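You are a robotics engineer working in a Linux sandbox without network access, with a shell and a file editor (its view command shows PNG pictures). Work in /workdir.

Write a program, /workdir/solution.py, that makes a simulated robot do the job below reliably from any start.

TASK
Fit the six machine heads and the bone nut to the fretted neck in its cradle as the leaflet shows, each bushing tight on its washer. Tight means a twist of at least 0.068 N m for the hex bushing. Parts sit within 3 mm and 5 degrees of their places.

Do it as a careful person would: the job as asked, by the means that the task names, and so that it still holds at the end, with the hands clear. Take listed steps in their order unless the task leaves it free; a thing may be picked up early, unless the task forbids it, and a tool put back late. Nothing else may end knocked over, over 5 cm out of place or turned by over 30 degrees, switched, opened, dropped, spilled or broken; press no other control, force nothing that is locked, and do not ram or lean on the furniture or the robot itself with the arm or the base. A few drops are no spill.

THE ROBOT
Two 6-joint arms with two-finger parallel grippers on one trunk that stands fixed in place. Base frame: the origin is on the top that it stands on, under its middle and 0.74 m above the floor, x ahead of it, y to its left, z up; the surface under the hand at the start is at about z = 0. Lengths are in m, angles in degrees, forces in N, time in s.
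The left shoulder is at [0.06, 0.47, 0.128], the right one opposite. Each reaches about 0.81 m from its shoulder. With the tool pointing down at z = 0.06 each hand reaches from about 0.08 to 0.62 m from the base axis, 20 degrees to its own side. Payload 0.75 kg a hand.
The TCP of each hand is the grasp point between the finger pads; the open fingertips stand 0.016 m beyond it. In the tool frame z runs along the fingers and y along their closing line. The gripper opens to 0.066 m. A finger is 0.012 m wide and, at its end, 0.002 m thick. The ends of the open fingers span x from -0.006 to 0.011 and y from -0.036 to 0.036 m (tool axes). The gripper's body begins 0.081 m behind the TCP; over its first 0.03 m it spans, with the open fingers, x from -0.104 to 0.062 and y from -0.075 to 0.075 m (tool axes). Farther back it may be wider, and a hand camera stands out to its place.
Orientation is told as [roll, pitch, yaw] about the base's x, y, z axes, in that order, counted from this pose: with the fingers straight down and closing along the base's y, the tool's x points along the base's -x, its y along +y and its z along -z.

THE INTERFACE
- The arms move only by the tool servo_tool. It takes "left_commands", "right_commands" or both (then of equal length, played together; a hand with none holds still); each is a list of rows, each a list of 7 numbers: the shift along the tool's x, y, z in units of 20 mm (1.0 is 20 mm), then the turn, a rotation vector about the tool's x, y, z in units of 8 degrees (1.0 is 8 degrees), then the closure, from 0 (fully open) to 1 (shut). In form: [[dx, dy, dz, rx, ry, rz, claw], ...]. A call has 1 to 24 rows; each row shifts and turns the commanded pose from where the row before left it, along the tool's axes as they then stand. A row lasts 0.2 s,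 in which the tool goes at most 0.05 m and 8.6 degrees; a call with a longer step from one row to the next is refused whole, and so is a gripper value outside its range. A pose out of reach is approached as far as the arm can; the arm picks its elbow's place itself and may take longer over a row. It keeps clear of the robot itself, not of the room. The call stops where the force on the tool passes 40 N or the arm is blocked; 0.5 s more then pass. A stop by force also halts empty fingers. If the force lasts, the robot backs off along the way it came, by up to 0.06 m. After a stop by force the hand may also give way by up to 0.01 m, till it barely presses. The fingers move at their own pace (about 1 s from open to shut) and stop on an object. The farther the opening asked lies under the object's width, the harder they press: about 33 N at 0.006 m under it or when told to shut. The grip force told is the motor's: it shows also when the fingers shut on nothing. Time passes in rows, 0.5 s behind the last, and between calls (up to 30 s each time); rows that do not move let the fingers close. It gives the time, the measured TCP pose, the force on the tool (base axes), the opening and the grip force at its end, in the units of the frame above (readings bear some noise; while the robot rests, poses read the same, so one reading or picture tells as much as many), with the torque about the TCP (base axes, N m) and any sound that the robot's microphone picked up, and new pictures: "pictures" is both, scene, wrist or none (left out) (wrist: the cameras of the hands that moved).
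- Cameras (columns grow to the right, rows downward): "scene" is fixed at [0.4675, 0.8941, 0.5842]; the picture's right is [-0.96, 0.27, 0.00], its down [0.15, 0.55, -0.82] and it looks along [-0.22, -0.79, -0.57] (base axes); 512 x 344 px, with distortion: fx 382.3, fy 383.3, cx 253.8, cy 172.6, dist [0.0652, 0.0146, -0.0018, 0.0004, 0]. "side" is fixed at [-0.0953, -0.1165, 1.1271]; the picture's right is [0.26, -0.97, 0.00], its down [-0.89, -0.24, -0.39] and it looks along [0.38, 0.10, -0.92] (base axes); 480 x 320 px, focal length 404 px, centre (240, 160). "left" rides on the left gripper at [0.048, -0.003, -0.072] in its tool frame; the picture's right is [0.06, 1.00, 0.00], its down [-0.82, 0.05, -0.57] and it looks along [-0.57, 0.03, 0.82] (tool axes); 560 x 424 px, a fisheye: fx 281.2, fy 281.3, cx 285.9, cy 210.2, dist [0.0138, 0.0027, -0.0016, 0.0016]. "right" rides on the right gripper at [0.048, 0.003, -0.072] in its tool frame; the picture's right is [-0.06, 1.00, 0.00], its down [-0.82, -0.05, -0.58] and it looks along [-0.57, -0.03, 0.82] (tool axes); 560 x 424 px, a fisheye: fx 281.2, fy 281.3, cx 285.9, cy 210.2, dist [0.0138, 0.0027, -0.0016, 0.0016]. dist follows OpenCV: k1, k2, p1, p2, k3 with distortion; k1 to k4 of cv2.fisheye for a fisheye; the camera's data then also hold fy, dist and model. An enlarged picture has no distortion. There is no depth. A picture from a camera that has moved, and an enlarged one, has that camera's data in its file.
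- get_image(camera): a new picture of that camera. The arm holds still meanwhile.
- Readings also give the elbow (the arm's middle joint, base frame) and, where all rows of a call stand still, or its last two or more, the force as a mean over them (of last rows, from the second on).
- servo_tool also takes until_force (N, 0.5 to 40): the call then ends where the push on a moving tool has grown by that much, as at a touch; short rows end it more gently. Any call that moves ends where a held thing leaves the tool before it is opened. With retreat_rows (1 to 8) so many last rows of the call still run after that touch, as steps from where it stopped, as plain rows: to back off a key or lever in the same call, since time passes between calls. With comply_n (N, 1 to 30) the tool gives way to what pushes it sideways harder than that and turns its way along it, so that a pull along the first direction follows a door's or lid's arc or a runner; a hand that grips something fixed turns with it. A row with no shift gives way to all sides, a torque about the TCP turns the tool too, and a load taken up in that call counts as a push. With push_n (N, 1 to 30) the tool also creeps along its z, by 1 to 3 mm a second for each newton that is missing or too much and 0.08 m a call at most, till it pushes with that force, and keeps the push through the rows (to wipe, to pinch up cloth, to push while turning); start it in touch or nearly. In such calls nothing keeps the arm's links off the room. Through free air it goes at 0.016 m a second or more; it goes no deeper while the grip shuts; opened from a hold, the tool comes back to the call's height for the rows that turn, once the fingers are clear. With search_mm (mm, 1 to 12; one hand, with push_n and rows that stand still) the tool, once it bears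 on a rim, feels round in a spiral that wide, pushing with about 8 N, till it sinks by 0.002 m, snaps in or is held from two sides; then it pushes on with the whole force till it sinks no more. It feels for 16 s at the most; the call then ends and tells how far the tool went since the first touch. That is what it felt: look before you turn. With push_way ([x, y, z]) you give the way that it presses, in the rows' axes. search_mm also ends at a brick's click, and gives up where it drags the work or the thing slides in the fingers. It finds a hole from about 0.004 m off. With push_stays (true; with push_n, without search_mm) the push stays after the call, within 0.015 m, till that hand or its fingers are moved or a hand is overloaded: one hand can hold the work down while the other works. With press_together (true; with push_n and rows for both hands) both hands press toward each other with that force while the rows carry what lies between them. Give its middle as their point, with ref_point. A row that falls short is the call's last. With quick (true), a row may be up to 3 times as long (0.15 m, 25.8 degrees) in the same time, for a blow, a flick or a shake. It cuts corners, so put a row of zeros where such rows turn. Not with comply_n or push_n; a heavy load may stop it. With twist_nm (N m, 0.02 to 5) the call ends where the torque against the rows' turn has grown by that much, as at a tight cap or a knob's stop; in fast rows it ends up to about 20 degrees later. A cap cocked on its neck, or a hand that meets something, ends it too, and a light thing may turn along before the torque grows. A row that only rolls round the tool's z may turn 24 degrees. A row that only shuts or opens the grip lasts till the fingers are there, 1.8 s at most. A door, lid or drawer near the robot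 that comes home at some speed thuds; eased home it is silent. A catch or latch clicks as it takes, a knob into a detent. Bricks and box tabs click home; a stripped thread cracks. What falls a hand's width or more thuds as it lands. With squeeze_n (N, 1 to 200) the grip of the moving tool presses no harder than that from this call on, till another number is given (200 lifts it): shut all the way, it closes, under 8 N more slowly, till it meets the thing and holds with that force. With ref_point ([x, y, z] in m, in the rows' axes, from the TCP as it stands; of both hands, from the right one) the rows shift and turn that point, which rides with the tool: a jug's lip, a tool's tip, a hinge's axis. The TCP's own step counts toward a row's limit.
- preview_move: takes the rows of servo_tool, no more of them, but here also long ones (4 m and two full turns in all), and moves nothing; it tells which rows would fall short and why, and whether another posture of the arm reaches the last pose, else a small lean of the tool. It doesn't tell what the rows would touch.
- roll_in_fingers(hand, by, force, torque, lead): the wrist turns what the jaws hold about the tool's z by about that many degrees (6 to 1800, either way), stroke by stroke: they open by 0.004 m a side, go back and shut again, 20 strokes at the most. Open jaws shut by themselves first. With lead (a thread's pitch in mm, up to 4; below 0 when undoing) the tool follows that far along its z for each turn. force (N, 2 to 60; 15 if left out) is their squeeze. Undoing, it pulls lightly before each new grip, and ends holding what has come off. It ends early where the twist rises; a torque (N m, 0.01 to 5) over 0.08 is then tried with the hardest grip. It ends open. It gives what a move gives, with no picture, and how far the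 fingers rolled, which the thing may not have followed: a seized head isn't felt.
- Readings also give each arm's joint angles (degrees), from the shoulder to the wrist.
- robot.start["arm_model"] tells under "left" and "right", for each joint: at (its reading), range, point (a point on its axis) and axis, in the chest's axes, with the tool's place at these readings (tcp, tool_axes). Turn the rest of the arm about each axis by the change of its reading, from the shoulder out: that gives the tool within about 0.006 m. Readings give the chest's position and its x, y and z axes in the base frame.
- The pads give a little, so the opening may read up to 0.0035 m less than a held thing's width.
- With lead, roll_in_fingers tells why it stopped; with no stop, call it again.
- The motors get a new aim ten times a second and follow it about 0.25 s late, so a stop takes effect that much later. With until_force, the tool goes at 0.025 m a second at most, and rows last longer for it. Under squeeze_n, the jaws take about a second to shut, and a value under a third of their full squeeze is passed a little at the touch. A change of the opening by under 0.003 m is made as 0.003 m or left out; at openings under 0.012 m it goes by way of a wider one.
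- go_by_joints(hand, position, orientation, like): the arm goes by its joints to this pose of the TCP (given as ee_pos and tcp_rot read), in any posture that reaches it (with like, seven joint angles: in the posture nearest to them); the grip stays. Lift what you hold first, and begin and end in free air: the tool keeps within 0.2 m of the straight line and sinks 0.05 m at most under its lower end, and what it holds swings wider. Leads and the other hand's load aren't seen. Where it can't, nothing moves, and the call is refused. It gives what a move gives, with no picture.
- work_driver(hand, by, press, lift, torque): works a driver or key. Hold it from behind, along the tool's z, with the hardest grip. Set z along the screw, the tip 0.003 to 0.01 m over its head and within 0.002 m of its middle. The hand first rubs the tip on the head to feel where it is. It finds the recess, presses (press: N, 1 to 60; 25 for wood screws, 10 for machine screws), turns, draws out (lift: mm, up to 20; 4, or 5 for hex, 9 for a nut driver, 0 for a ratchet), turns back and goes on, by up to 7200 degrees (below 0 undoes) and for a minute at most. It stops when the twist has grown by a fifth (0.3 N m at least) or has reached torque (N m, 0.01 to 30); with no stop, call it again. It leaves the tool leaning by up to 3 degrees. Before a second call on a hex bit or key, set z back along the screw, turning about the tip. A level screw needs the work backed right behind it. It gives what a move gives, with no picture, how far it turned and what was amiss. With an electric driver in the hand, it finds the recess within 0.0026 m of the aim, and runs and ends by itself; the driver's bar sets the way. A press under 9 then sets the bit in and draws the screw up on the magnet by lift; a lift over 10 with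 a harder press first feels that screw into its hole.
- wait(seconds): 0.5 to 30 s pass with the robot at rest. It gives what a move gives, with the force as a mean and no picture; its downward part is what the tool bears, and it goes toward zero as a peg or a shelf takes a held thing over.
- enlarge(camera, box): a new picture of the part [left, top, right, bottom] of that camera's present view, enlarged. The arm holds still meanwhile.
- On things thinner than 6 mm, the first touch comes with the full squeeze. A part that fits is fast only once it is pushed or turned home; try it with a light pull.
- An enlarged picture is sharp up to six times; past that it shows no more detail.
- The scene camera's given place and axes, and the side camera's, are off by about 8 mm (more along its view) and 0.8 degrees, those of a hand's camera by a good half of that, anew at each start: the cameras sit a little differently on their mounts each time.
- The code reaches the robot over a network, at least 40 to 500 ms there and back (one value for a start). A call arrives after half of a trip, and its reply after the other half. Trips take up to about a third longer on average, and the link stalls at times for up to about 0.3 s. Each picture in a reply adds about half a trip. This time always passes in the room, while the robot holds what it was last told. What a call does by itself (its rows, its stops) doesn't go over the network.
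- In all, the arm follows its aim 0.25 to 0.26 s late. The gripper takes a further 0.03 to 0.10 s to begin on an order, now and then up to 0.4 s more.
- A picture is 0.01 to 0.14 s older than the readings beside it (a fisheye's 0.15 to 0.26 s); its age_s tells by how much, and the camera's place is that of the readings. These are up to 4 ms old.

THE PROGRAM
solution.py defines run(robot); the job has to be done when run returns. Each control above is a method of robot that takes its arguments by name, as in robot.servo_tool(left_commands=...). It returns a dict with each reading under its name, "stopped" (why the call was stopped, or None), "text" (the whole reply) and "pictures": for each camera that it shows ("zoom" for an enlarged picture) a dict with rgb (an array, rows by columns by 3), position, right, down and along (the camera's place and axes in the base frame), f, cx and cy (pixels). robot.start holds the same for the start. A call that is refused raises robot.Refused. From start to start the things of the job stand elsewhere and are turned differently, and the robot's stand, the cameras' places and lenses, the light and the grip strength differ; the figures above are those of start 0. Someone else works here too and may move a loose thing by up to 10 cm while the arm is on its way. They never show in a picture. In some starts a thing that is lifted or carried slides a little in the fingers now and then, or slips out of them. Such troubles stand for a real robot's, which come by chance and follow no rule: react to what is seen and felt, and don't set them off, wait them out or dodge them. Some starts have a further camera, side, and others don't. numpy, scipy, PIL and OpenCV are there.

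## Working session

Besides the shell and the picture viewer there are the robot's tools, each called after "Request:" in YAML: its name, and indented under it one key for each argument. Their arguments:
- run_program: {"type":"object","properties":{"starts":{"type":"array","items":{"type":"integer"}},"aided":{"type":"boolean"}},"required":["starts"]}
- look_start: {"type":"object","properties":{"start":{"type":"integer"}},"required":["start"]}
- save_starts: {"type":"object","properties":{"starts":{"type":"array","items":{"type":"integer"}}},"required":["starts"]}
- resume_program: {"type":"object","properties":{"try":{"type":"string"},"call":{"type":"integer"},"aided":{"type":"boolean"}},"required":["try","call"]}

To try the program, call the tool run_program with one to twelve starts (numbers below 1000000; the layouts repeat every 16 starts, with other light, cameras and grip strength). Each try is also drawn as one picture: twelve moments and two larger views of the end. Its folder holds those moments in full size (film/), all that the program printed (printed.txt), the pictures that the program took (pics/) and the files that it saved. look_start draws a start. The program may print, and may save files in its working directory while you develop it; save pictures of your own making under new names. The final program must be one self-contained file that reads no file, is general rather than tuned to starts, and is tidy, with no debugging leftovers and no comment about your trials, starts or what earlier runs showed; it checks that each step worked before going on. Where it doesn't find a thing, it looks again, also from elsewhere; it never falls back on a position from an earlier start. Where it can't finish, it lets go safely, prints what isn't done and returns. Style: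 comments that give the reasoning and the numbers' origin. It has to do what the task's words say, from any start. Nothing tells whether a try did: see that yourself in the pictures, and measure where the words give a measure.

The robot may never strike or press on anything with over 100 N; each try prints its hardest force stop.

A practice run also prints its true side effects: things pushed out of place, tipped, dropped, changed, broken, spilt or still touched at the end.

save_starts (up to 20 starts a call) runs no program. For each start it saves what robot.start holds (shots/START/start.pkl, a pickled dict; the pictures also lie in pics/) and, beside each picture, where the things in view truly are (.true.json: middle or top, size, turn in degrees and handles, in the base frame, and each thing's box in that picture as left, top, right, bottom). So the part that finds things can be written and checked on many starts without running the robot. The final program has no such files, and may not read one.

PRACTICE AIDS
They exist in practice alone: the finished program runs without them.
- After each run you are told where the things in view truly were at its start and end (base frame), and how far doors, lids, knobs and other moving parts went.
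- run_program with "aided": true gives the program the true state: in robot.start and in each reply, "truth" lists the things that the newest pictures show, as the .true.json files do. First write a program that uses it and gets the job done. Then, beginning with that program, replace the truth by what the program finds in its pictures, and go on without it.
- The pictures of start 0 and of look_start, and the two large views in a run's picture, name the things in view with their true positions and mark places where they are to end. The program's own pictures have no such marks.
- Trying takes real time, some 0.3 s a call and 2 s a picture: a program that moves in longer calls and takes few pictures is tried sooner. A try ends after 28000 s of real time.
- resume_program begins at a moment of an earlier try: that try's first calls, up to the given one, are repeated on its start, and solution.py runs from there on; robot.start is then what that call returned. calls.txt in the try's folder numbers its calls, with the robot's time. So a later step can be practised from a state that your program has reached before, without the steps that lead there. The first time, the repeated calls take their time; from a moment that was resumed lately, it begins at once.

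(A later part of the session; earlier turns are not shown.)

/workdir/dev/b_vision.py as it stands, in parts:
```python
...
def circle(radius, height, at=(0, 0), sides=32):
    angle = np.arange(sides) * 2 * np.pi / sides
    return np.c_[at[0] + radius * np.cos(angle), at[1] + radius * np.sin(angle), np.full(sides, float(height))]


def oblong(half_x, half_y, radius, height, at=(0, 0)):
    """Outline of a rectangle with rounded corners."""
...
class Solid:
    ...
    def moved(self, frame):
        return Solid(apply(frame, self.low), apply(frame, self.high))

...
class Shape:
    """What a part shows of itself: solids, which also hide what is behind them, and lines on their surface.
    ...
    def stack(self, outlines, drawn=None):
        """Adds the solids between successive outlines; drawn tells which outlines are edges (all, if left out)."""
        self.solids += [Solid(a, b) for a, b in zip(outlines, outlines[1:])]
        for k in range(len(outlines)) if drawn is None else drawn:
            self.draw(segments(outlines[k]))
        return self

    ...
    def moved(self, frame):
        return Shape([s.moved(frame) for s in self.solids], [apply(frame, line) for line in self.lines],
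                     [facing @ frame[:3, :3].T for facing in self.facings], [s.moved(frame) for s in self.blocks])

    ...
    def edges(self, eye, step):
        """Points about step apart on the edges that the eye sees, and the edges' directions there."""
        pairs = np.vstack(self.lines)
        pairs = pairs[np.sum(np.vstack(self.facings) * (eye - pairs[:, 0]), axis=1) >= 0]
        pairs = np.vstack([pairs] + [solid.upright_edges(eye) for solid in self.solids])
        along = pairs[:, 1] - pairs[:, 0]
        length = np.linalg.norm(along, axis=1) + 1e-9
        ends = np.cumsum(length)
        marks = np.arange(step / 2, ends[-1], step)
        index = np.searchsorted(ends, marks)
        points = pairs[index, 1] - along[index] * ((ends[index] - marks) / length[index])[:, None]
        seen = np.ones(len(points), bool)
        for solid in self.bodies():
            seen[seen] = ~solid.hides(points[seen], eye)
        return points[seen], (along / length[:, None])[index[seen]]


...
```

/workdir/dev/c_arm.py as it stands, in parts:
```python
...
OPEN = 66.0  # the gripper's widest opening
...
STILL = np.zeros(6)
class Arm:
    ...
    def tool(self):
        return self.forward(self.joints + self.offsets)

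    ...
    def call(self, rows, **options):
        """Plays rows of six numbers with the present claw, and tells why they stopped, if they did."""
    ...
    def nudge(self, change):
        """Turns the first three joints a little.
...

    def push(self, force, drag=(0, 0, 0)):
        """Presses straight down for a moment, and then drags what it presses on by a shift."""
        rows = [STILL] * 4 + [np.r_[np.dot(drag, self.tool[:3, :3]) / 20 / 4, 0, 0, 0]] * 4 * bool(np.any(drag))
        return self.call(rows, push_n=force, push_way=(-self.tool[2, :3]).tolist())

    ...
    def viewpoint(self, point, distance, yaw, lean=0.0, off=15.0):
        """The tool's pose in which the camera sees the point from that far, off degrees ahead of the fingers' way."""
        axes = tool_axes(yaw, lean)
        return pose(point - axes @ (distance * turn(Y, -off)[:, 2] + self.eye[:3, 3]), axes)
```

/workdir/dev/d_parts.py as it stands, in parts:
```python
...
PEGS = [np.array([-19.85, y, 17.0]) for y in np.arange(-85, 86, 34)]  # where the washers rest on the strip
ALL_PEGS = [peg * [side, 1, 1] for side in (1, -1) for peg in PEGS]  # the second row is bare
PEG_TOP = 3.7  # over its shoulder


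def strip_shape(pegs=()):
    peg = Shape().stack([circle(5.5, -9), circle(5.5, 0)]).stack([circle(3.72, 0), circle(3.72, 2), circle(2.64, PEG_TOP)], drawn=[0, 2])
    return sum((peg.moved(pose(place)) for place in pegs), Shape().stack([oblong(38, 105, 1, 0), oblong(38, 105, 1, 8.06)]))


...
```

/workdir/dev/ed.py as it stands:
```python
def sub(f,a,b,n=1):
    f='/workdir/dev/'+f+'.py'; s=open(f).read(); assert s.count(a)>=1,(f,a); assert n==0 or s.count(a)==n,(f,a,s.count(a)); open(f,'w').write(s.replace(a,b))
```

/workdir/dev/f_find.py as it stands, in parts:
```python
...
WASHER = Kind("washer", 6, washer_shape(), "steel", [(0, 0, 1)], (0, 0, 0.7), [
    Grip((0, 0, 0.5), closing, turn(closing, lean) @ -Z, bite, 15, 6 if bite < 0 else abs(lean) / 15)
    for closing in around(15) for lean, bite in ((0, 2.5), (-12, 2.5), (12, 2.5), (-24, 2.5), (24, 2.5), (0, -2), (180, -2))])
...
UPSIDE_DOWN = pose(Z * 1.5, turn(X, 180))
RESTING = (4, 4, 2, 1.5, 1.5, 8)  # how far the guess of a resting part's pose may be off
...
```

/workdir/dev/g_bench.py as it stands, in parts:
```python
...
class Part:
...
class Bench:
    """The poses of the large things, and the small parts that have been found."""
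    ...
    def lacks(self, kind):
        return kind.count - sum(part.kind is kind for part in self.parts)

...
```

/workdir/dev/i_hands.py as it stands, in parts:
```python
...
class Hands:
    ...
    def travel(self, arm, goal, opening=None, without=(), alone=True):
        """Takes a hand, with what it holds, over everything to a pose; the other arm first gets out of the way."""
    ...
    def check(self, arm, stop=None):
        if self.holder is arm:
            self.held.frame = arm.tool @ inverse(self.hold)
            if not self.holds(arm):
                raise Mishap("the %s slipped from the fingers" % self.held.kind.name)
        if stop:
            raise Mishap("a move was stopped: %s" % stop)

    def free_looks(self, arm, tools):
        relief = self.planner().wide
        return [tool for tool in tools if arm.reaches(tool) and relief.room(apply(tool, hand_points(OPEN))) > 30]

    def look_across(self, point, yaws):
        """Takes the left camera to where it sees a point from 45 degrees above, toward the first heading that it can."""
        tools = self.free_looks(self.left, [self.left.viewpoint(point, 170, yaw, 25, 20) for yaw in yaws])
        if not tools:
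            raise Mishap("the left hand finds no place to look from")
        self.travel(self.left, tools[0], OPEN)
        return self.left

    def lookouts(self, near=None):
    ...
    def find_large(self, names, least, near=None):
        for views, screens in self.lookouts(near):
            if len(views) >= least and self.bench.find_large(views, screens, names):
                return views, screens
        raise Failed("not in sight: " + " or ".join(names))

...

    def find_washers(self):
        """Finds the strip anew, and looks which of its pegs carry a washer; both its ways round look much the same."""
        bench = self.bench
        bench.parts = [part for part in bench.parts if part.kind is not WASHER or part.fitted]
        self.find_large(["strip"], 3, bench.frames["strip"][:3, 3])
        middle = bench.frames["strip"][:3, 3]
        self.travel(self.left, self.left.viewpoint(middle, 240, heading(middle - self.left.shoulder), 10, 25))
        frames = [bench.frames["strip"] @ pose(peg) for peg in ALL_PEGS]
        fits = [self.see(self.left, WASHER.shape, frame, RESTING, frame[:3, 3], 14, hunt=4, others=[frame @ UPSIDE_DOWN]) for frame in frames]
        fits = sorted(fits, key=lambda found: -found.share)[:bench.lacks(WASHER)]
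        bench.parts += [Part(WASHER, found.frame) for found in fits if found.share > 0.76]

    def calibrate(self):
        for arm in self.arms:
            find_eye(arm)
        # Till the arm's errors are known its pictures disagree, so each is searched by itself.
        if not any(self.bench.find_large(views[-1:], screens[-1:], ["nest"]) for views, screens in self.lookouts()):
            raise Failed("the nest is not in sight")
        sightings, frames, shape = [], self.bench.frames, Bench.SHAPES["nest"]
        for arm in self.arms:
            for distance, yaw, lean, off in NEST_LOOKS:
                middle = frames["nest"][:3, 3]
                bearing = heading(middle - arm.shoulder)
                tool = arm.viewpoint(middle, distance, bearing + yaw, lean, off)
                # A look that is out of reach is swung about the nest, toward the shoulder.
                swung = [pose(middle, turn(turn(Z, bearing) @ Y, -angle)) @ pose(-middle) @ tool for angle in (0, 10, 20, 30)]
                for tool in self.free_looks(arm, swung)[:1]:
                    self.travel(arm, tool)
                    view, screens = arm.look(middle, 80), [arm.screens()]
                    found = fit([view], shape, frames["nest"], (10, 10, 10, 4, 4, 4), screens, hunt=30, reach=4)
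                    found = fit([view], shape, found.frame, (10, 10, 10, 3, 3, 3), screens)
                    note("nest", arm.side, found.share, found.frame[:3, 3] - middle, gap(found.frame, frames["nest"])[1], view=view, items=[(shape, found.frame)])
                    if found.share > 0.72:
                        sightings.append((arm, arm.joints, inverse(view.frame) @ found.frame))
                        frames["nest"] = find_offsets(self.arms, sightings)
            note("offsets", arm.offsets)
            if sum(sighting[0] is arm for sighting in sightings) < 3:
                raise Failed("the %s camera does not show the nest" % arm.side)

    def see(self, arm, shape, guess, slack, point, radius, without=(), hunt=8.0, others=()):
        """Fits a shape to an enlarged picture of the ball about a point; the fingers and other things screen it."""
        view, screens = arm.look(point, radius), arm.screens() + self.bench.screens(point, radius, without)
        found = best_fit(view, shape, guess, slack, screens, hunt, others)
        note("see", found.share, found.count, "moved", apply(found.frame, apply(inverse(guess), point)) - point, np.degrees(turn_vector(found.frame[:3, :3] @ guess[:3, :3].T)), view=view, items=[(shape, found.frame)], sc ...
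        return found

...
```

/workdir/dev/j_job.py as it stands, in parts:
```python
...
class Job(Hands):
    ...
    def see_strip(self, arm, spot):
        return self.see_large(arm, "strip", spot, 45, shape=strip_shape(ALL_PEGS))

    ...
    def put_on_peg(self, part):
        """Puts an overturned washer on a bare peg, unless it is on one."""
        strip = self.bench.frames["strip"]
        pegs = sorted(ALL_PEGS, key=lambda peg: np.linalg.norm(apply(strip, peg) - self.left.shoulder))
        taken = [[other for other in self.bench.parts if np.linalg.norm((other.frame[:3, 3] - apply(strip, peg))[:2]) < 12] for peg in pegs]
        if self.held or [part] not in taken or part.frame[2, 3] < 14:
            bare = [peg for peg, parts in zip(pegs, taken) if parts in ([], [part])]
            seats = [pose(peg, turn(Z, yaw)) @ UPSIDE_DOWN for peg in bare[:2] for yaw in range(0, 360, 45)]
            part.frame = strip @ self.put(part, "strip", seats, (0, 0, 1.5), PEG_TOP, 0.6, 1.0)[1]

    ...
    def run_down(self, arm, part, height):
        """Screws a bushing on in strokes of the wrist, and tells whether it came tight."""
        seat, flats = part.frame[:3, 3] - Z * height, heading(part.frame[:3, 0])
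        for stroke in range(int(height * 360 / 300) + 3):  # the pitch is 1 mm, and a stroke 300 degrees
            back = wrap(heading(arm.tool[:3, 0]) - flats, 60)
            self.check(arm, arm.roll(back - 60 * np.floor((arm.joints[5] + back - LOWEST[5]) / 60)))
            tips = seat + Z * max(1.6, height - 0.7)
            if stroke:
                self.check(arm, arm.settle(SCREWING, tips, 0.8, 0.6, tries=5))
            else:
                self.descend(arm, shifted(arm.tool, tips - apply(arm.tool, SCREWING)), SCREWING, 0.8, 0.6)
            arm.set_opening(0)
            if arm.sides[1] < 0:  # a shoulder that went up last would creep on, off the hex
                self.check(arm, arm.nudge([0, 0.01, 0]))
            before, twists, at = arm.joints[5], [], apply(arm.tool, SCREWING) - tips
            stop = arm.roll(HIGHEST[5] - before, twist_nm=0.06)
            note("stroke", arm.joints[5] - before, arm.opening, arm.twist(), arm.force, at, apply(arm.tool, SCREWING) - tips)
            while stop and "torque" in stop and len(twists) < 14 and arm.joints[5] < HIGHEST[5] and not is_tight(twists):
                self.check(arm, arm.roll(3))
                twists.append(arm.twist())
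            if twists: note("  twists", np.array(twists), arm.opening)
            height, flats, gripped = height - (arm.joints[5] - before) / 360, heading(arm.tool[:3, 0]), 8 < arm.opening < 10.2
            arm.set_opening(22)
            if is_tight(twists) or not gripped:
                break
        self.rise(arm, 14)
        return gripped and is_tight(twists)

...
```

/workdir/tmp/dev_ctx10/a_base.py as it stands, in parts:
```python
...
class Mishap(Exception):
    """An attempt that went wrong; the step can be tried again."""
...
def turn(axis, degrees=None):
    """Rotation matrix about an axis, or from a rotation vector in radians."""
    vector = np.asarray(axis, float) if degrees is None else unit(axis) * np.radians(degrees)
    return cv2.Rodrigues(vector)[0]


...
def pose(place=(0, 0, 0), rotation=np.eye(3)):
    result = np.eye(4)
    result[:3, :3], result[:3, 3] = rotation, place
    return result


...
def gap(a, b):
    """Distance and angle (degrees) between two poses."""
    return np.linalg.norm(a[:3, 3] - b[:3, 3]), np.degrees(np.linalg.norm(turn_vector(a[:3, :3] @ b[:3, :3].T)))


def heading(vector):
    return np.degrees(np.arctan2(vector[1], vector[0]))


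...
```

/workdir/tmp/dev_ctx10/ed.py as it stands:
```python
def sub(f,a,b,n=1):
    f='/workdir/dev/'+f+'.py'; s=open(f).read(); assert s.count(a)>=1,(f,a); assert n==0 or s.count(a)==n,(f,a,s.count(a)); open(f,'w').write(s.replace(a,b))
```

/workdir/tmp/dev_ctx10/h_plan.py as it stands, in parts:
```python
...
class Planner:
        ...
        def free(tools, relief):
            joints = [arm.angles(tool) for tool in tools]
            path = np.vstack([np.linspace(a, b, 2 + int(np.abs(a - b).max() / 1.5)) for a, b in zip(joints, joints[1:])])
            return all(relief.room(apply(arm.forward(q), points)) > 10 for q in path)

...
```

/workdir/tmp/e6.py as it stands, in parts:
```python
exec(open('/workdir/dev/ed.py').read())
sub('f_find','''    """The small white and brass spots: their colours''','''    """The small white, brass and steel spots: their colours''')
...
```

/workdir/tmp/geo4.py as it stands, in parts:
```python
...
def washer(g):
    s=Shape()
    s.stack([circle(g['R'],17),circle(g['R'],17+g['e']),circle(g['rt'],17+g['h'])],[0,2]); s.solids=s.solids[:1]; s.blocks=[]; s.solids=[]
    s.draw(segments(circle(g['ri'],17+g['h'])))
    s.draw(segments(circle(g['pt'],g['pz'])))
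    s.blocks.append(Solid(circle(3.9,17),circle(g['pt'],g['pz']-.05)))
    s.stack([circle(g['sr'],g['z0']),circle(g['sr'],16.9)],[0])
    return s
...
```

```bash
cd /workdir; python3 - <<'EOF'
exec(open('dev/ed.py').read())
sub('b_vision','np.arange(step / 2, ends[-1], step)','np.arange(step / 2, length.sum(), step)')
sub('d_parts','''ALL_PEGS = [peg * [side, 1, 1] for side in (1, -1) for peg in PEGS]  # the second row is bare
PEG_TOP = 3.7  # over its shoulder


def strip_shape(pegs=()):
    peg = Shape().stack([circle(5.5, -9), circle(5.5, 0)]).stack([circle(3.72, 0), circle(3.72, 2), circle(2.64, PEG_TOP)], drawn=[0, 2])
    return sum((peg.moved(pose(place)) for place in pegs), Shape().stack([oblong(38, 105, 1, 0), oblong(38, 105, 1, 8.06)]))
''','''PINS = [peg * [-1, 1, 1] for peg in PEGS]  # the bare row beside them, which has no shoulders
PEG_TOP = 3.7  # over its shoulder
PEG_TOPS = sum((Shape().stack([circle(3.72, 2), circle(2.64, PEG_TOP)], drawn=[1]).moved(pose(peg)) for peg in PEGS), Shape())


def strip_shape():
    return Shape().stack([oblong(38, 105, 1, 0), oblong(38, 105, 1, 8.06)])
''')
sub('g_bench','for peg in ALL_PEGS]','for peg in PEGS + PINS]')
sub('j_job','''spot, 45, shape=strip_shape(ALL_PEGS))''','''spot, 60, shape=Bench.SHAPES["strip"] + PEG_TOPS)''')
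sub('j_job','''sorted(ALL_PEGS,''','''sorted(PEGS,''')
s=open('dev/i_hands.py').read()
a=s.index('    def find_washers('); b=s.index('    def calibrate(')
s=s[:a]+'''    def find_washers(self):
        """Finds the strip anew, and looks which of its pegs carry a washer."""
        bench, arm, before = self.bench, self.left, self.bench.frames["strip"]
        bench.parts = [part for part in bench.parts if part.kind is not WASHER or part.fitted]
        self.find_large(["strip"], 3, before[:3, 3])
        if gap(before, bench.frames["strip"])[1] > 90:  # without its washers it looks much the same both ways round
            bench.frames["strip"] = bench.frames["strip"] @ pose(rotation=turn(Z, 180))
        middle = bench.frames["strip"][:3, 3]
        # Seen that far ahead of the fingers, no peg hides behind them.
        self.look_from([arm.viewpoint(middle, 240, heading(middle - arm.shoulder) + yaw, lean, 45) for yaw in (0, 40, -40) for lean in (-15, 0, -30)])
        frames = [bench.frames["strip"] @ pose(peg) for peg in PEGS + PINS]
        fits = [self.see(arm, WASHER.shape, frame, RESTING, frame[:3, 3], 14, hunt=4, others=[frame @ UPSIDE_DOWN]) for frame in frames]
        fits = sorted(fits, key=lambda found: -found.support)[:bench.lacks(WASHER)]
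        bench.parts += [Part(WASHER, found.frame) for found in fits if found.share > 0.76 and found.count > 30]

'''+s[b:]
open('dev/i_hands.py','w').write(s)
sub('i_hands','''    def look_across(self, point, yaws):
        """Takes the left camera to where it sees a point from 45 degrees above, toward the first heading that it can."""
        tools = self.free_looks(self.left, [self.left.viewpoint(point, 170, yaw, 25, 20) for yaw in yaws])
        if not tools:
            raise Mishap("the left hand finds no place to look from")
        self.travel(self.left, tools[0], OPEN)
        return self.left
''','''    def look_from(self, tools):
        """Takes the left hand to the first of these poses that is free."""
        tools = self.free_looks(self.left, tools)
        if not tools:
            raise Mishap("the left hand finds no place to look from")
        self.travel(self.left, tools[0], OPEN)
        return self.left

    def look_across(self, point, yaws):
        """Takes the left camera to where it sees a point from 45 degrees above, toward one of the headings."""
        return self.look_from([self.left.viewpoint(point, 170, yaw, 25, 20) for yaw in yaws])
''')
sub('c_arm','''    def push(self, force, drag=(0, 0, 0)):
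        """Presses straight down for a moment, and then drags what it presses on by a shift."""
        rows = [STILL] * 4 + [np.r_[np.dot(drag, self.tool[:3, :3]) / 20 / 4, 0, 0, 0]] * 4 * bool(np.any(drag))
        return self.call(''','''    def ease_down(self):
        """Takes up the slack of a shoulder that went up last; it would creep on upward, and make a push slide sideways."""
        return self.nudge([0, 0.01, 0]) if self.sides[1] < 0 else None

    def push(self, force, drag=(0, 0, 0)):
        """Presses straight down for a moment, and then drags what it presses on by a shift."""
        rows = [STILL] * 4 + [np.r_[np.dot(drag, self.tool[:3, :3]) / 20 / 4, 0, 0, 0]] * 4 * bool(np.any(drag))
        return self.ease_down() or self.call(''')
sub('j_job','''            if arm.sides[1] < 0:  # a shoulder that went up last would creep on, off the hex
                self.check(arm, arm.nudge([0, 0.01, 0]))
''','''            self.check(arm, arm.ease_down())
''')
EOF
./mk.sh tmp/exp.py; python3 tmp/undefined.py | grep -v "unused local"; sed -n '/CHECKPOINT 0/,$p' runs/035_start103/log.txt | grep -E "spot|large|MISHAP" | cut -c1-160 | head -30; sed -n '/CHECKPOINT 0/,$p' runs/035_start106/log.txt | cut -c1-160 | tail -22
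```

```text
unused {'dev_run', 'low_grips', 'time', 'run', 'STEEL', 'restore'}
unused members {'let_go'}
unknown members {'__dict__', 'SHAPES', 'SOLIDS'}
[97 235] large strip 0.88 1.00 [479.32 274.3    0.04] 0.12 [(274, 1.0)]
[113 254] spot steel [236.08 200.31   6.  ] washer 1.00 81 [238.89 197.2    0.84] -1.00 #66
[115 262] MISHAP a washer is no longer where it was
[122 279] large strip 0.88 1.00 [479.45 274.32  -0.42] 0.07 [(274, 1.0)]
[138 298] spot steel [-29.46  58.11   6.  ] washer 0.25 23 [-34.96  52.04   1.57] -1.00 #84
[139 298] spot steel [193.53 241.87   6.  ] washer 1.00 89 [195.18 239.66   0.58] -1.00 #85
[150 322] MISHAP the washer slipped from the fingers
[158 339] large strip 0.88 1.00 [479.31 274.51  -0.17] 0.08 [(275, 1.0)]
[178 371] spot steel [-28.16  61.75   6.  ] washer 0.19 45 [-36.68  51.07   1.32] -1.00 #106
[179 371] spot steel [187.29 249.38   6.  ] washer 1.00 81 [185.08 246.04   0.74] -1.00 #107
[194 402] MISHAP the strip is not where it was
[197 407] MISHAP the strip is not where it was
[218 446] MISHAP the strip is not where it was
[221 450] MISHAP the strip is not where it was
[244 491] MISHAP the strip is not where it was
[247 495] MISHAP the strip is not where it was
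[271 538] MISHAP the strip is not where it was
[274 543] MISHAP the strip is not where it was
[105 233] see 0.27 67 moved [-2.45 -0.6   1.3 ] [178.27 -24.91   0.92] #55
[106 233] see 0.26 73 moved [-3.07 -1.75  1.37] [-178.89   18.29   -0.54] #56
[107 233] see 0.29 74 moved [-0.85 -0.62  0.66] [-179.41    9.73    0.52] #57
[108 233] see 0.22 79 moved [-0.15 -0.88  0.63] [-178.02   25.07    0.28] #58
[109 233] see 0.37 50 moved [-0.58  1.07  1.5 ] [179.05 -16.92   1.09] #59
[111 246] lookout #60
[112 246] spot steel [241.95 257.66   6.  ] washer 0.99 81 [244.95 254.87   0.71] -1.00 #61
[112 246] plan washer [244.95 254.87   0.71] cost 6.68 direct left grip 118
[114 254] see 0.95 193 moved [-0.77  1.21 -0.16] [-1.12 -1.49  0.88] #62
[118 261] descend [0.4 0.2 7.9] [0.2 2.1 3.7] [ 0.9 -0.4  3.4] -> [0.33 0.14 0.64] 0.32
[121 266] gripped 13.00 22.20
[123 268] see 0.93 185 moved [-0.65  0.95  0.96] [ 1.5   2.06 -0.36] #63
[123 268] in hand True [ 0.7  -0.36  2.13] [-0.88 -2.18 -0.37]
[125 274] see 0.63 295 moved [ 0.08 -0.06  0.54] [-0.06  0.36 -0.28] #64
[125 274] MISHAP the strip is not where it was
[128 278] see 0.58 309 moved [ 0.06 -0.36  0.93] [ 0.05  0.36 -0.12] #65
[128 278] MISHAP the strip is not where it was
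[134 292] descend [ 0.6 -1.1  7.3] [-0.  -0.   4.9] [-0.9  0.9  2.2] -> [-0.31  0.45  0.51] 0.44
[136 296] plan washer [249.4 265.1   1.5] cost 6.71 direct left grip 104
[138 300] see 0.96 191 moved [ 0.19 -0.42 -0.87] [-0.95 -2.06 -0.42] #66
[142 307] descend [-0.9  1.6  5. ] [0.2 0.1 4.2] [-0.5  0.8  2.2] -> [0.31 0.22 0.35] 0.71
[145 313] gripped 13.00 21.50
```

Request:
run_program:
  starts: [97,106,111,103]

```text
start 97: the program ran to its end; ended at 788 s after 522 calls; force stops 0; side effects: none; picture: runs/036_start97/film.png
truly, at the start (base frame, m): fretted maple neck middle [0.403, -0.222, 0.014], turned -90.0 degrees; slotted bone nut middle [0.125, 0.094, 0.005], turned -167.0 degrees; machine head middle [0.142, 0.223, 0.02], turned 67.0 degrees; dished washer middle [0.457, 0.355, 0.018], turned -90.0 degrees; machine head middle [0.489, 0.092, 0.02], turned 51.0 degrees; dished washer middle [0.457, 0.321, 0.018], turned -90.0 degrees; machine head middle [0.363, 0.271, 0.02], turned 170.0 degrees; dished washer middle [0.457, 0.287, 0.018], turned -90.0 degrees; machine head middle [0.588, 0.198, 0.02], turned 140.0 degrees; dished washer middle [0.457, 0.253, 0.018], turned -90.0 degrees; machine head middle [0.222, 0.335, 0.02], turned -15.0 degrees; dished washer middle [0.457, 0.219, 0.018], turned -90.0 degrees; machine head middle [0.59, 0.334, 0.02], turned -104.0 degrees; dished washer middle [0.457, 0.185, 0.018], turned -90.0 degrees; hex bushing middle [0.369, 0.421, 0.005], turned -93.0 degrees; hex bushing middle [0.338, 0.36, 0.005], turned 23.0 degrees
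truly, at the end (base frame, m): fretted maple neck middle [0.403, -0.222, 0.014], turned -90.0 degrees; slotted bone nut middle [0.125, 0.094, 0.005], turned -167.0 degrees; machine head middle [0.142, 0.223, 0.02], turned 67.0 degrees; dished washer middle [0.457, 0.36, 0.018], turned -92.0 degrees; machine head middle [0.489, 0.092, 0.02], turned 51.0 degrees; dished washer middle [0.456, 0.326, 0.018], turned -92.0 degrees; machine head middle [0.363, 0.271, 0.02], turned 170.0 degrees; dished washer middle [0.456, 0.292, 0.018], turned -92.0 degrees; machine head middle [0.588, 0.198, 0.02], turned 140.0 degrees; dished washer middle [0.455, 0.258, 0.018], turned -92.0 degrees; machine head middle [0.222, 0.335, 0.02], turned -15.0 degrees; dished washer middle [0.454, 0.224, 0.018], turned -92.0 degrees; machine head middle [0.59, 0.334, 0.02], turned -104.0 degrees; dished washer middle [0.453, 0.19, 0.018], turned -23.0 degrees; hex bushing middle [0.369, 0.421, 0.005], turned -93.0 degrees; hex bushing middle [0.338, 0.36, 0.005], turned 23.0 degrees

start 106: the program ran to its end; ended at 900 s after 485 calls; force stops 1, the hardest at 40 N; side effects: none; picture: runs/036_start106/film.png
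truly, at the start (base frame, m): fretted maple neck middle [0.413, -0.172, 0.014], turned -90.0 degrees; slotted bone nut middle [0.481, 0.099, 0.005], turned 9.0 degrees; machine head middle [0.382, 0.274, 0.02], turned -161.0 degrees; dished washer middle [0.453, 0.392, 0.018], turned -96.0 degrees; machine head middle [0.385, 0.387, 0.02], turned -175.0 degrees; dished washer middle [0.45, 0.358, 0.018], turned -96.0 degrees; machine head middle [0.289, 0.353, 0.02], turned 115.0 degrees; dished washer middle [0.446, 0.325, 0.018], turned -96.0 degrees; machine head middle [0.314, 0.414, 0.02], turned 88.0 degrees; dished washer middle [0.443, 0.291, 0.018], turned -96.0 degrees; machine head middle [0.59, 0.473, 0.02], turned -166.0 degrees; dished washer middle [0.439, 0.257, 0.018], turned -96.0 degrees; machine head middle [0.673, 0.245, 0.02], turned 29.0 degrees; dished washer middle [0.436, 0.223, 0.018], turned -96.0 degrees; hex bushing middle [0.482, 0.473, 0.005], turned -19.0 degrees; hex bushing middle [0.342, 0.327, 0.005], turned 151.0 degrees
truly, at the end (base frame, m): fretted maple neck middle [0.413, -0.172, 0.014], turned -90.0 degrees; slotted bone nut middle [0.481, 0.099, 0.005], turned 9.0 degrees; machine head middle [0.382, 0.274, 0.02], turned -161.0 degrees; dished washer middle [0.453, 0.392, 0.018], turned -97.0 degrees; machine head middle [0.385, 0.387, 0.02], turned -175.0 degrees; dished washer middle [0.448, 0.358, 0.018], turned -97.0 degrees; machine head middle [0.289, 0.353, 0.02], turned 115.0 degrees; machine head middle [0.314, 0.414, 0.02], turned 88.0 degrees; machine head middle [0.59, 0.473, 0.02], turned -166.0 degrees; dished washer middle [0.436, 0.257, 0.018], turned -97.0 degrees; machine head middle [0.673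, 0.245, 0.02], turned 29.0 degrees; dished washer middle [0.249, 0.256, 0.001], turned 112.0 degrees; hex bushing middle [0.482, 0.473, 0.005], turned -19.0 degrees; hex bushing middle [0.342, 0.327, 0.005], turned 151.0 degrees; hex bushing middle [0.334, 0.294, 0.005], turned 29.0 degrees; hex bushing middle [0.499, 0.039, 0.005], turned 154.0 degrees

start 111: the program ran to its end; ended at 813 s after 488 calls; force stops 0; side effects: none; picture: runs/036_start111/film.png
truly, at the start (base frame, m): fretted maple neck middle [0.358, -0.188, 0.014], turned -90.0 degrees; slotted bone nut middle [0.588, 0.231, 0.005], turned 21.0 degrees; machine head middle [0.298, 0.408, 0.02], turned 32.0 degrees; dished washer middle [0.407, 0.405, 0.018], turned -90.0 degrees; machine head middle [0.199, 0.242, 0.02], turned 156.0 degrees; dished washer middle [0.407, 0.371, 0.018], turned -90.0 degrees; machine head middle [0.342, 0.47, 0.02], turned 86.0 degrees; dished washer middle [0.407, 0.337, 0.018], turned -90.0 degrees; machine head middle [0.298, 0.331, 0.02], turned 160.0 degrees; dished washer middle [0.407, 0.303, 0.018], turned -90.0 degrees; machine head middle [0.581, 0.292, 0.02], turned 132.0 degrees; dished washer middle [0.407, 0.269, 0.018], turned -90.0 degrees; machine head middle [0.136, 0.356, 0.02], turned -127.0 degrees; hex bushing middle [0.602, 0.372, 0.005], turned -13.0 degrees; hex bushing middle [0.152, 0.122, 0.005], turned 141.0 degrees; hex bushing middle [0.633, 0.364, 0.005], turned 175.0 degrees
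truly, at the end (base frame, m): fretted maple neck middle [0.358, -0.188, 0.014], turned -90.0 degrees; slotted bone nut middle [0.588, 0.231, 0.005], turned 21.0 degrees; machine head middle [0.298, 0.408, 0.02], turned 32.0 degrees; dished washer middle [0.407, 0.406, 0.018], turned -91.0 degrees; machine head middle [0.199, 0.242, 0.02], turned 156.0 degrees; dished washer middle [0.406, 0.372, 0.018], turned -91.0 degrees; machine head middle [0.342, 0.47, 0.02], turned 86.0 degrees; dished washer middle [0.405, 0.338, 0.018], turned -91.0 degrees; machine head middle [0.298, 0.331, 0.02], turned 160.0 degrees; dished washer middle [0.404, 0.304, 0.018], turned -91.0 degrees; machine head middle [0.581, 0.292, 0.02], turned 132.0 degrees; dished washer middle [0.403, 0.27, 0.018], turned -90.0 degrees; machine head middle [0.136, 0.356, 0.02], turned -127.0 degrees; dished washer middle [0.403, 0.236, 0.018], turned 111.0 degrees; hex bushing middle [0.602, 0.372, 0.005], turned -13.0 degrees; hex bushing middle [0.152, 0.122, 0.005], turned 141.0 degrees

start 103: the program ran to its end; ended at 905 s after 468 calls; force stops 0; side effects: none; picture: runs/036_start103/film.png
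truly, at the start (base frame, m): fretted maple neck middle [0.432, -0.206, 0.014], turned -90.0 degrees; slotted bone nut middle [0.544, 0.131, 0.005], turned 18.0 degrees; machine head middle [0.209, 0.386, 0.02], turned 180.0 degrees; dished washer middle [0.457, 0.355, 0.018], turned -90.0 degrees; machine head middle [0.541, 0.432, 0.02], turned 57.0 degrees; dished washer middle [0.457, 0.321, 0.018], turned -90.0 degrees; machine head middle [0.424, 0.444, 0.02], turned -100.0 degrees; dished washer middle [0.457, 0.287, 0.018], turned -90.0 degrees; machine head middle [0.351, 0.283, 0.02], turned -50.0 degrees; dished washer middle [0.457, 0.253, 0.018], turned -90.0 degrees; machine head middle [0.158, 0.246, 0.02], turned 17.0 degrees; dished washer middle [0.457, 0.219, 0.018], turned -90.0 degrees; machine head middle [0.33, 0.214, 0.02], turned -125.0 degrees; dished washer middle [0.457, 0.185, 0.018], turned -90.0 degrees; hex bushing middle [0.584, 0.289, 0.005], turned 32.0 degrees; hex bushing middle [0.105, 0.31, 0.005], turned -111.0 degrees
truly, at the end (base frame, m): fretted maple neck middle [0.432, -0.206, 0.014], turned -90.0 degrees; slotted bone nut middle [0.544, 0.131, 0.005], turned 18.0 degrees; machine head middle [0.209, 0.386, 0.02], turned 180.0 degrees; dished washer middle [0.457, 0.356, 0.018], turned -91.0 degrees; machine head middle [0.541, 0.432, 0.02], turned 57.0 degrees; dished washer middle [0.457, 0.322, 0.018], turned -91.0 degrees; machine head middle [0.424, 0.444, 0.02], turned -100.0 degrees; dished washer middle [0.456, 0.288, 0.018], turned -91.0 degrees; machine head middle [0.351, 0.283, 0.02], turned -50.0 degrees; dished washer middle [0.456, 0.254, 0.018], turned -91.0 degrees; machine head middle [0.158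, 0.246, 0.02], turned 17.0 degrees; dished washer middle [0.455, 0.22, 0.018], turned -91.0 degrees; machine head middle [0.33, 0.214, 0.02], turned -125.0 degrees; dished washer middle [0.311, 0.362, 0.001], turned 165.0 degrees; hex bushing middle [0.584, 0.289, 0.005], turned 32.0 degrees; hex bushing middle [0.105, 0.31, 0.005], turned -111.0 degrees
```

```bash
cd /workdir; for s in 97 106 111 103; do echo == $s; sed -n '/CHECKPOINT 0/,$p' runs/036_start$s/log.txt | grep -E "MISHAP|TURNED|UPRIGHT|BACK|FAILED|STOPPED|sunk|washer (0.[789]|1.0)|gripped (0|[0-9]\.)" | cut -c1-150; done
```

```text
== 97
[118 210] spot steel [241.   215.51   6.  ] washer 1.00 83 [239.72 211.71   1.04] -1.00 #68
[143 244] sunk 2.60 [ 0.62 -0.49  0.75] 2.59
[163 276] TURNED 72.83 21.97 [234.33 212.3   29.13]
[192 316] spot steel [248.7  222.86   6.  ] washer 0.90 169 [248.23 221.27   2.43] 1.00 #95
[192 316] UPRIGHT [248.23 221.27   2.43]
[215 350] sunk 3.18 [-0.36 -0.34  0.46] 0.64
[217 353] BACK ON PEG
[264 421] spot steel [242.69 216.34   6.  ] washer 1.00 83 [239.55 211.48   1.31] -1.00 #122
[294 459] sunk 3.45 [ 0.    0.59 -0.04] 0.90
[315 495] TURNED 69.94 9.48 [234.51 211.59  16.53]
[345 534] spot steel [242.6 218.2   6. ] washer 0.88 167 [242.34 216.6    2.52] 1.00 #150
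[345 534] UPRIGHT [242.34 216.6    2.52]
[371 568] sunk 3.15 [-0.5   1.22  0.5 ] 0.21
[373 570] BACK ON PEG
[420 638] spot steel [241.91 215.74   6.  ] washer 1.00 83 [240.25 212.48   0.53] -1.00 #177
[442 668] sunk 3.37 [-0.57 -0.27 -0.29] 0.59
[465 707] TURNED 68.88 17.53 [233.51 209.9   24.52]
[494 747] spot steel [241.3  213.22   6.  ] washer 0.90 167 [240.69 211.68   2.26] 1.00 #204
[494 747] UPRIGHT [240.69 211.68   2.26]
[520 785] sunk 3.61 [0.15 0.23 0.23] 0.42
[522 788] BACK ON PEG
== 106
[112 243] spot steel [242.6  258.37   6.  ] washer 1.00 81 [245.73 255.8    0.69] -1.00 #63
[134 280] sunk 4.26 [ 0.85 -0.72 -0.38] 0.51
[154 321] TURNED 73.40 23.00 [247.45 262.88  30.18]
[178 360] spot steel [238.95 254.62   6.  ] washer 0.92 161 [241.71 252.7    1.76] 1.00 #87
[178 360] UPRIGHT [241.71 252.7    1.76]
[191 387] STOPPED servo_tool stopped in row 3 (left hand): the force on the tool passed its limit at 40 N (the readings are from after the stop); the 
[191 387] MISHAP the washer slipped from the fingers
[215 423] spot steel [241.94 259.04   6.  ] washer 0.99 82 [245.23 256.44   0.76] -1.00 #106
[217 430] MISHAP a washer is no longer where it was
[240 466] spot steel [188.73 268.27   6.  ] washer 0.99 86 [190.41 265.87   0.65] -1.00 #124
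[265 508] sunk 3.45 [ 0.61 -0.07 -0.21] 1.07
[282 539] TURNED 71.72 11.67 [247.04 261.55  18.77]
[306 578] spot steel [238.93 253.81   6.  ] washer 0.93 162 [241.4  251.95   1.67] 1.00 #148
[306 578] UPRIGHT [241.4  251.95   1.67]
[329 617] sunk 4.50 [-1.1  -0.31 -0.76] 0.43
[331 621] BACK ON PEG
[373 695] spot steel [241.39 258.33   6.  ] washer 0.99 81 [244.58 255.6    0.87] -1.00 #172
[396 736] sunk 3.43 [-0.7   0.73  0.14] 0.20
[414 775] TURNED 71.80 20.60 [246.39 261.28  27.71]
[438 815] spot steel [236.75 254.95   6.  ] washer 0.94 162 [239.43 252.92   1.58] 1.00 #196
[438 815] UPRIGHT [239.43 252.92   1.58]
[465 861] sunk 3.78 [-0.82  0.36 -0.03] 0.70
[467 865] BACK ON PEG
[485 900] FAILED time
== 111
[117 229] spot steel [103.98 188.98   6.  ] washer 1.00 81 [105.21 184.84   1.07] -1.00 #69
[139 264] sunk 4.53 [-1.22 -0.28 -0.82] 2.12
[159 296] TURNED 69.10 11.61 [112.32 193.77  18.59]
[185 332] spot steel [105.79 194.99   6.  ] washer 0.92 163 [106.99 192.03   1.92] 1.00 #95
[185 332] UPRIGHT [106.99 192.03   1.92]
[210 372] sunk 3.42 [0.18 0.13 0.33] 0.41
[212 376] BACK ON PEG
[253 436] spot steel [103.53 192.26   6.  ] washer 1.00 82 [104.91 188.19   1.13] -1.00 #121
[275 471] sunk 2.94 [-0.36  0.03  0.08] 1.28
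[295 509] TURNED 69.43 16.86 [111.05 192.78  23.85]
[321 544] spot steel [102.46 193.67   6.  ] washer 0.92 164 [103.54 190.63   1.87] 1.00 #147
[321 544] UPRIGHT [103.54 190.63   1.87]
[342 578] sunk 3.66 [-0.16 -0.45 -0.07] 0.67
[344 581] BACK ON PEG
[387 651] spot steel [107.96 193.91   6.  ] washer 1.00 81 [109.17 189.83   0.89] -1.00 #172
[413 691] sunk 3.79 [-0.98  0.48 -0.5 ] 0.27
[433 729] TURNED 69.67 16.45 [112.22 194.1   23.46]
[459 765] spot steel [103.3  194.25   6.  ] washer 0.91 164 [104.52 190.87   1.25] 1.00 #198
[459 765] UPRIGHT [104.52 190.87   1.25]
[486 810] sunk 3.06 [-0.09  0.13  1.3 ] 0.84
[488 813] BACK ON PEG
== 103
[113 249] spot steel [232.74 203.37   6.  ] washer 1.00 81 [235.34 200.47   1.05] -1.00 #64
[135 288] sunk 4.47 [-1.6   0.44 -1.16] 0.67
[153 330] TURNED 70.62 11.97 [306.46 357.6   19.05]
[181 381] spot steel [316.49 372.47   6.  ] washer 0.92 167 [316.93 369.48   0.43] 1.00 #90
[181 381] UPRIGHT [316.93 369.48   0.43]
[229 467] sunk 3.66 [ 1.57 -1.4   0.03] 0.13
[231 471] BACK ON PEG
[274 548] spot steel [233.7  205.59   6.  ] washer 1.00 81 [236.48 202.44   0.46] -1.00 #116
[300 589] sunk 4.69 [-0.96  0.96  0.18] 0.23
[323 631] TURNED 68.96 22.48 [304.83 357.58  29.48]
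[351 683] spot steel [310.38 369.71   6.  ] washer 0.93 166 [310.98 366.95   0.56] 1.00 #142
[351 683] UPRIGHT [310.98 366.95   0.56]
[374 726] sunk 2.92 [-0.58 -0.2   0.84] 0.29
[376 730] BACK ON PEG
[420 806] spot steel [233.49 204.06   6.  ] washer 1.00 81 [236.   201.03   0.83] -1.00 #166
[441 842] sunk 3.62 [-0.32  0.18 -0.26] 0.15
[461 885] TURNED 70.66 12.51 [305.05 358.13  19.59]
[468 905] FAILED time
```

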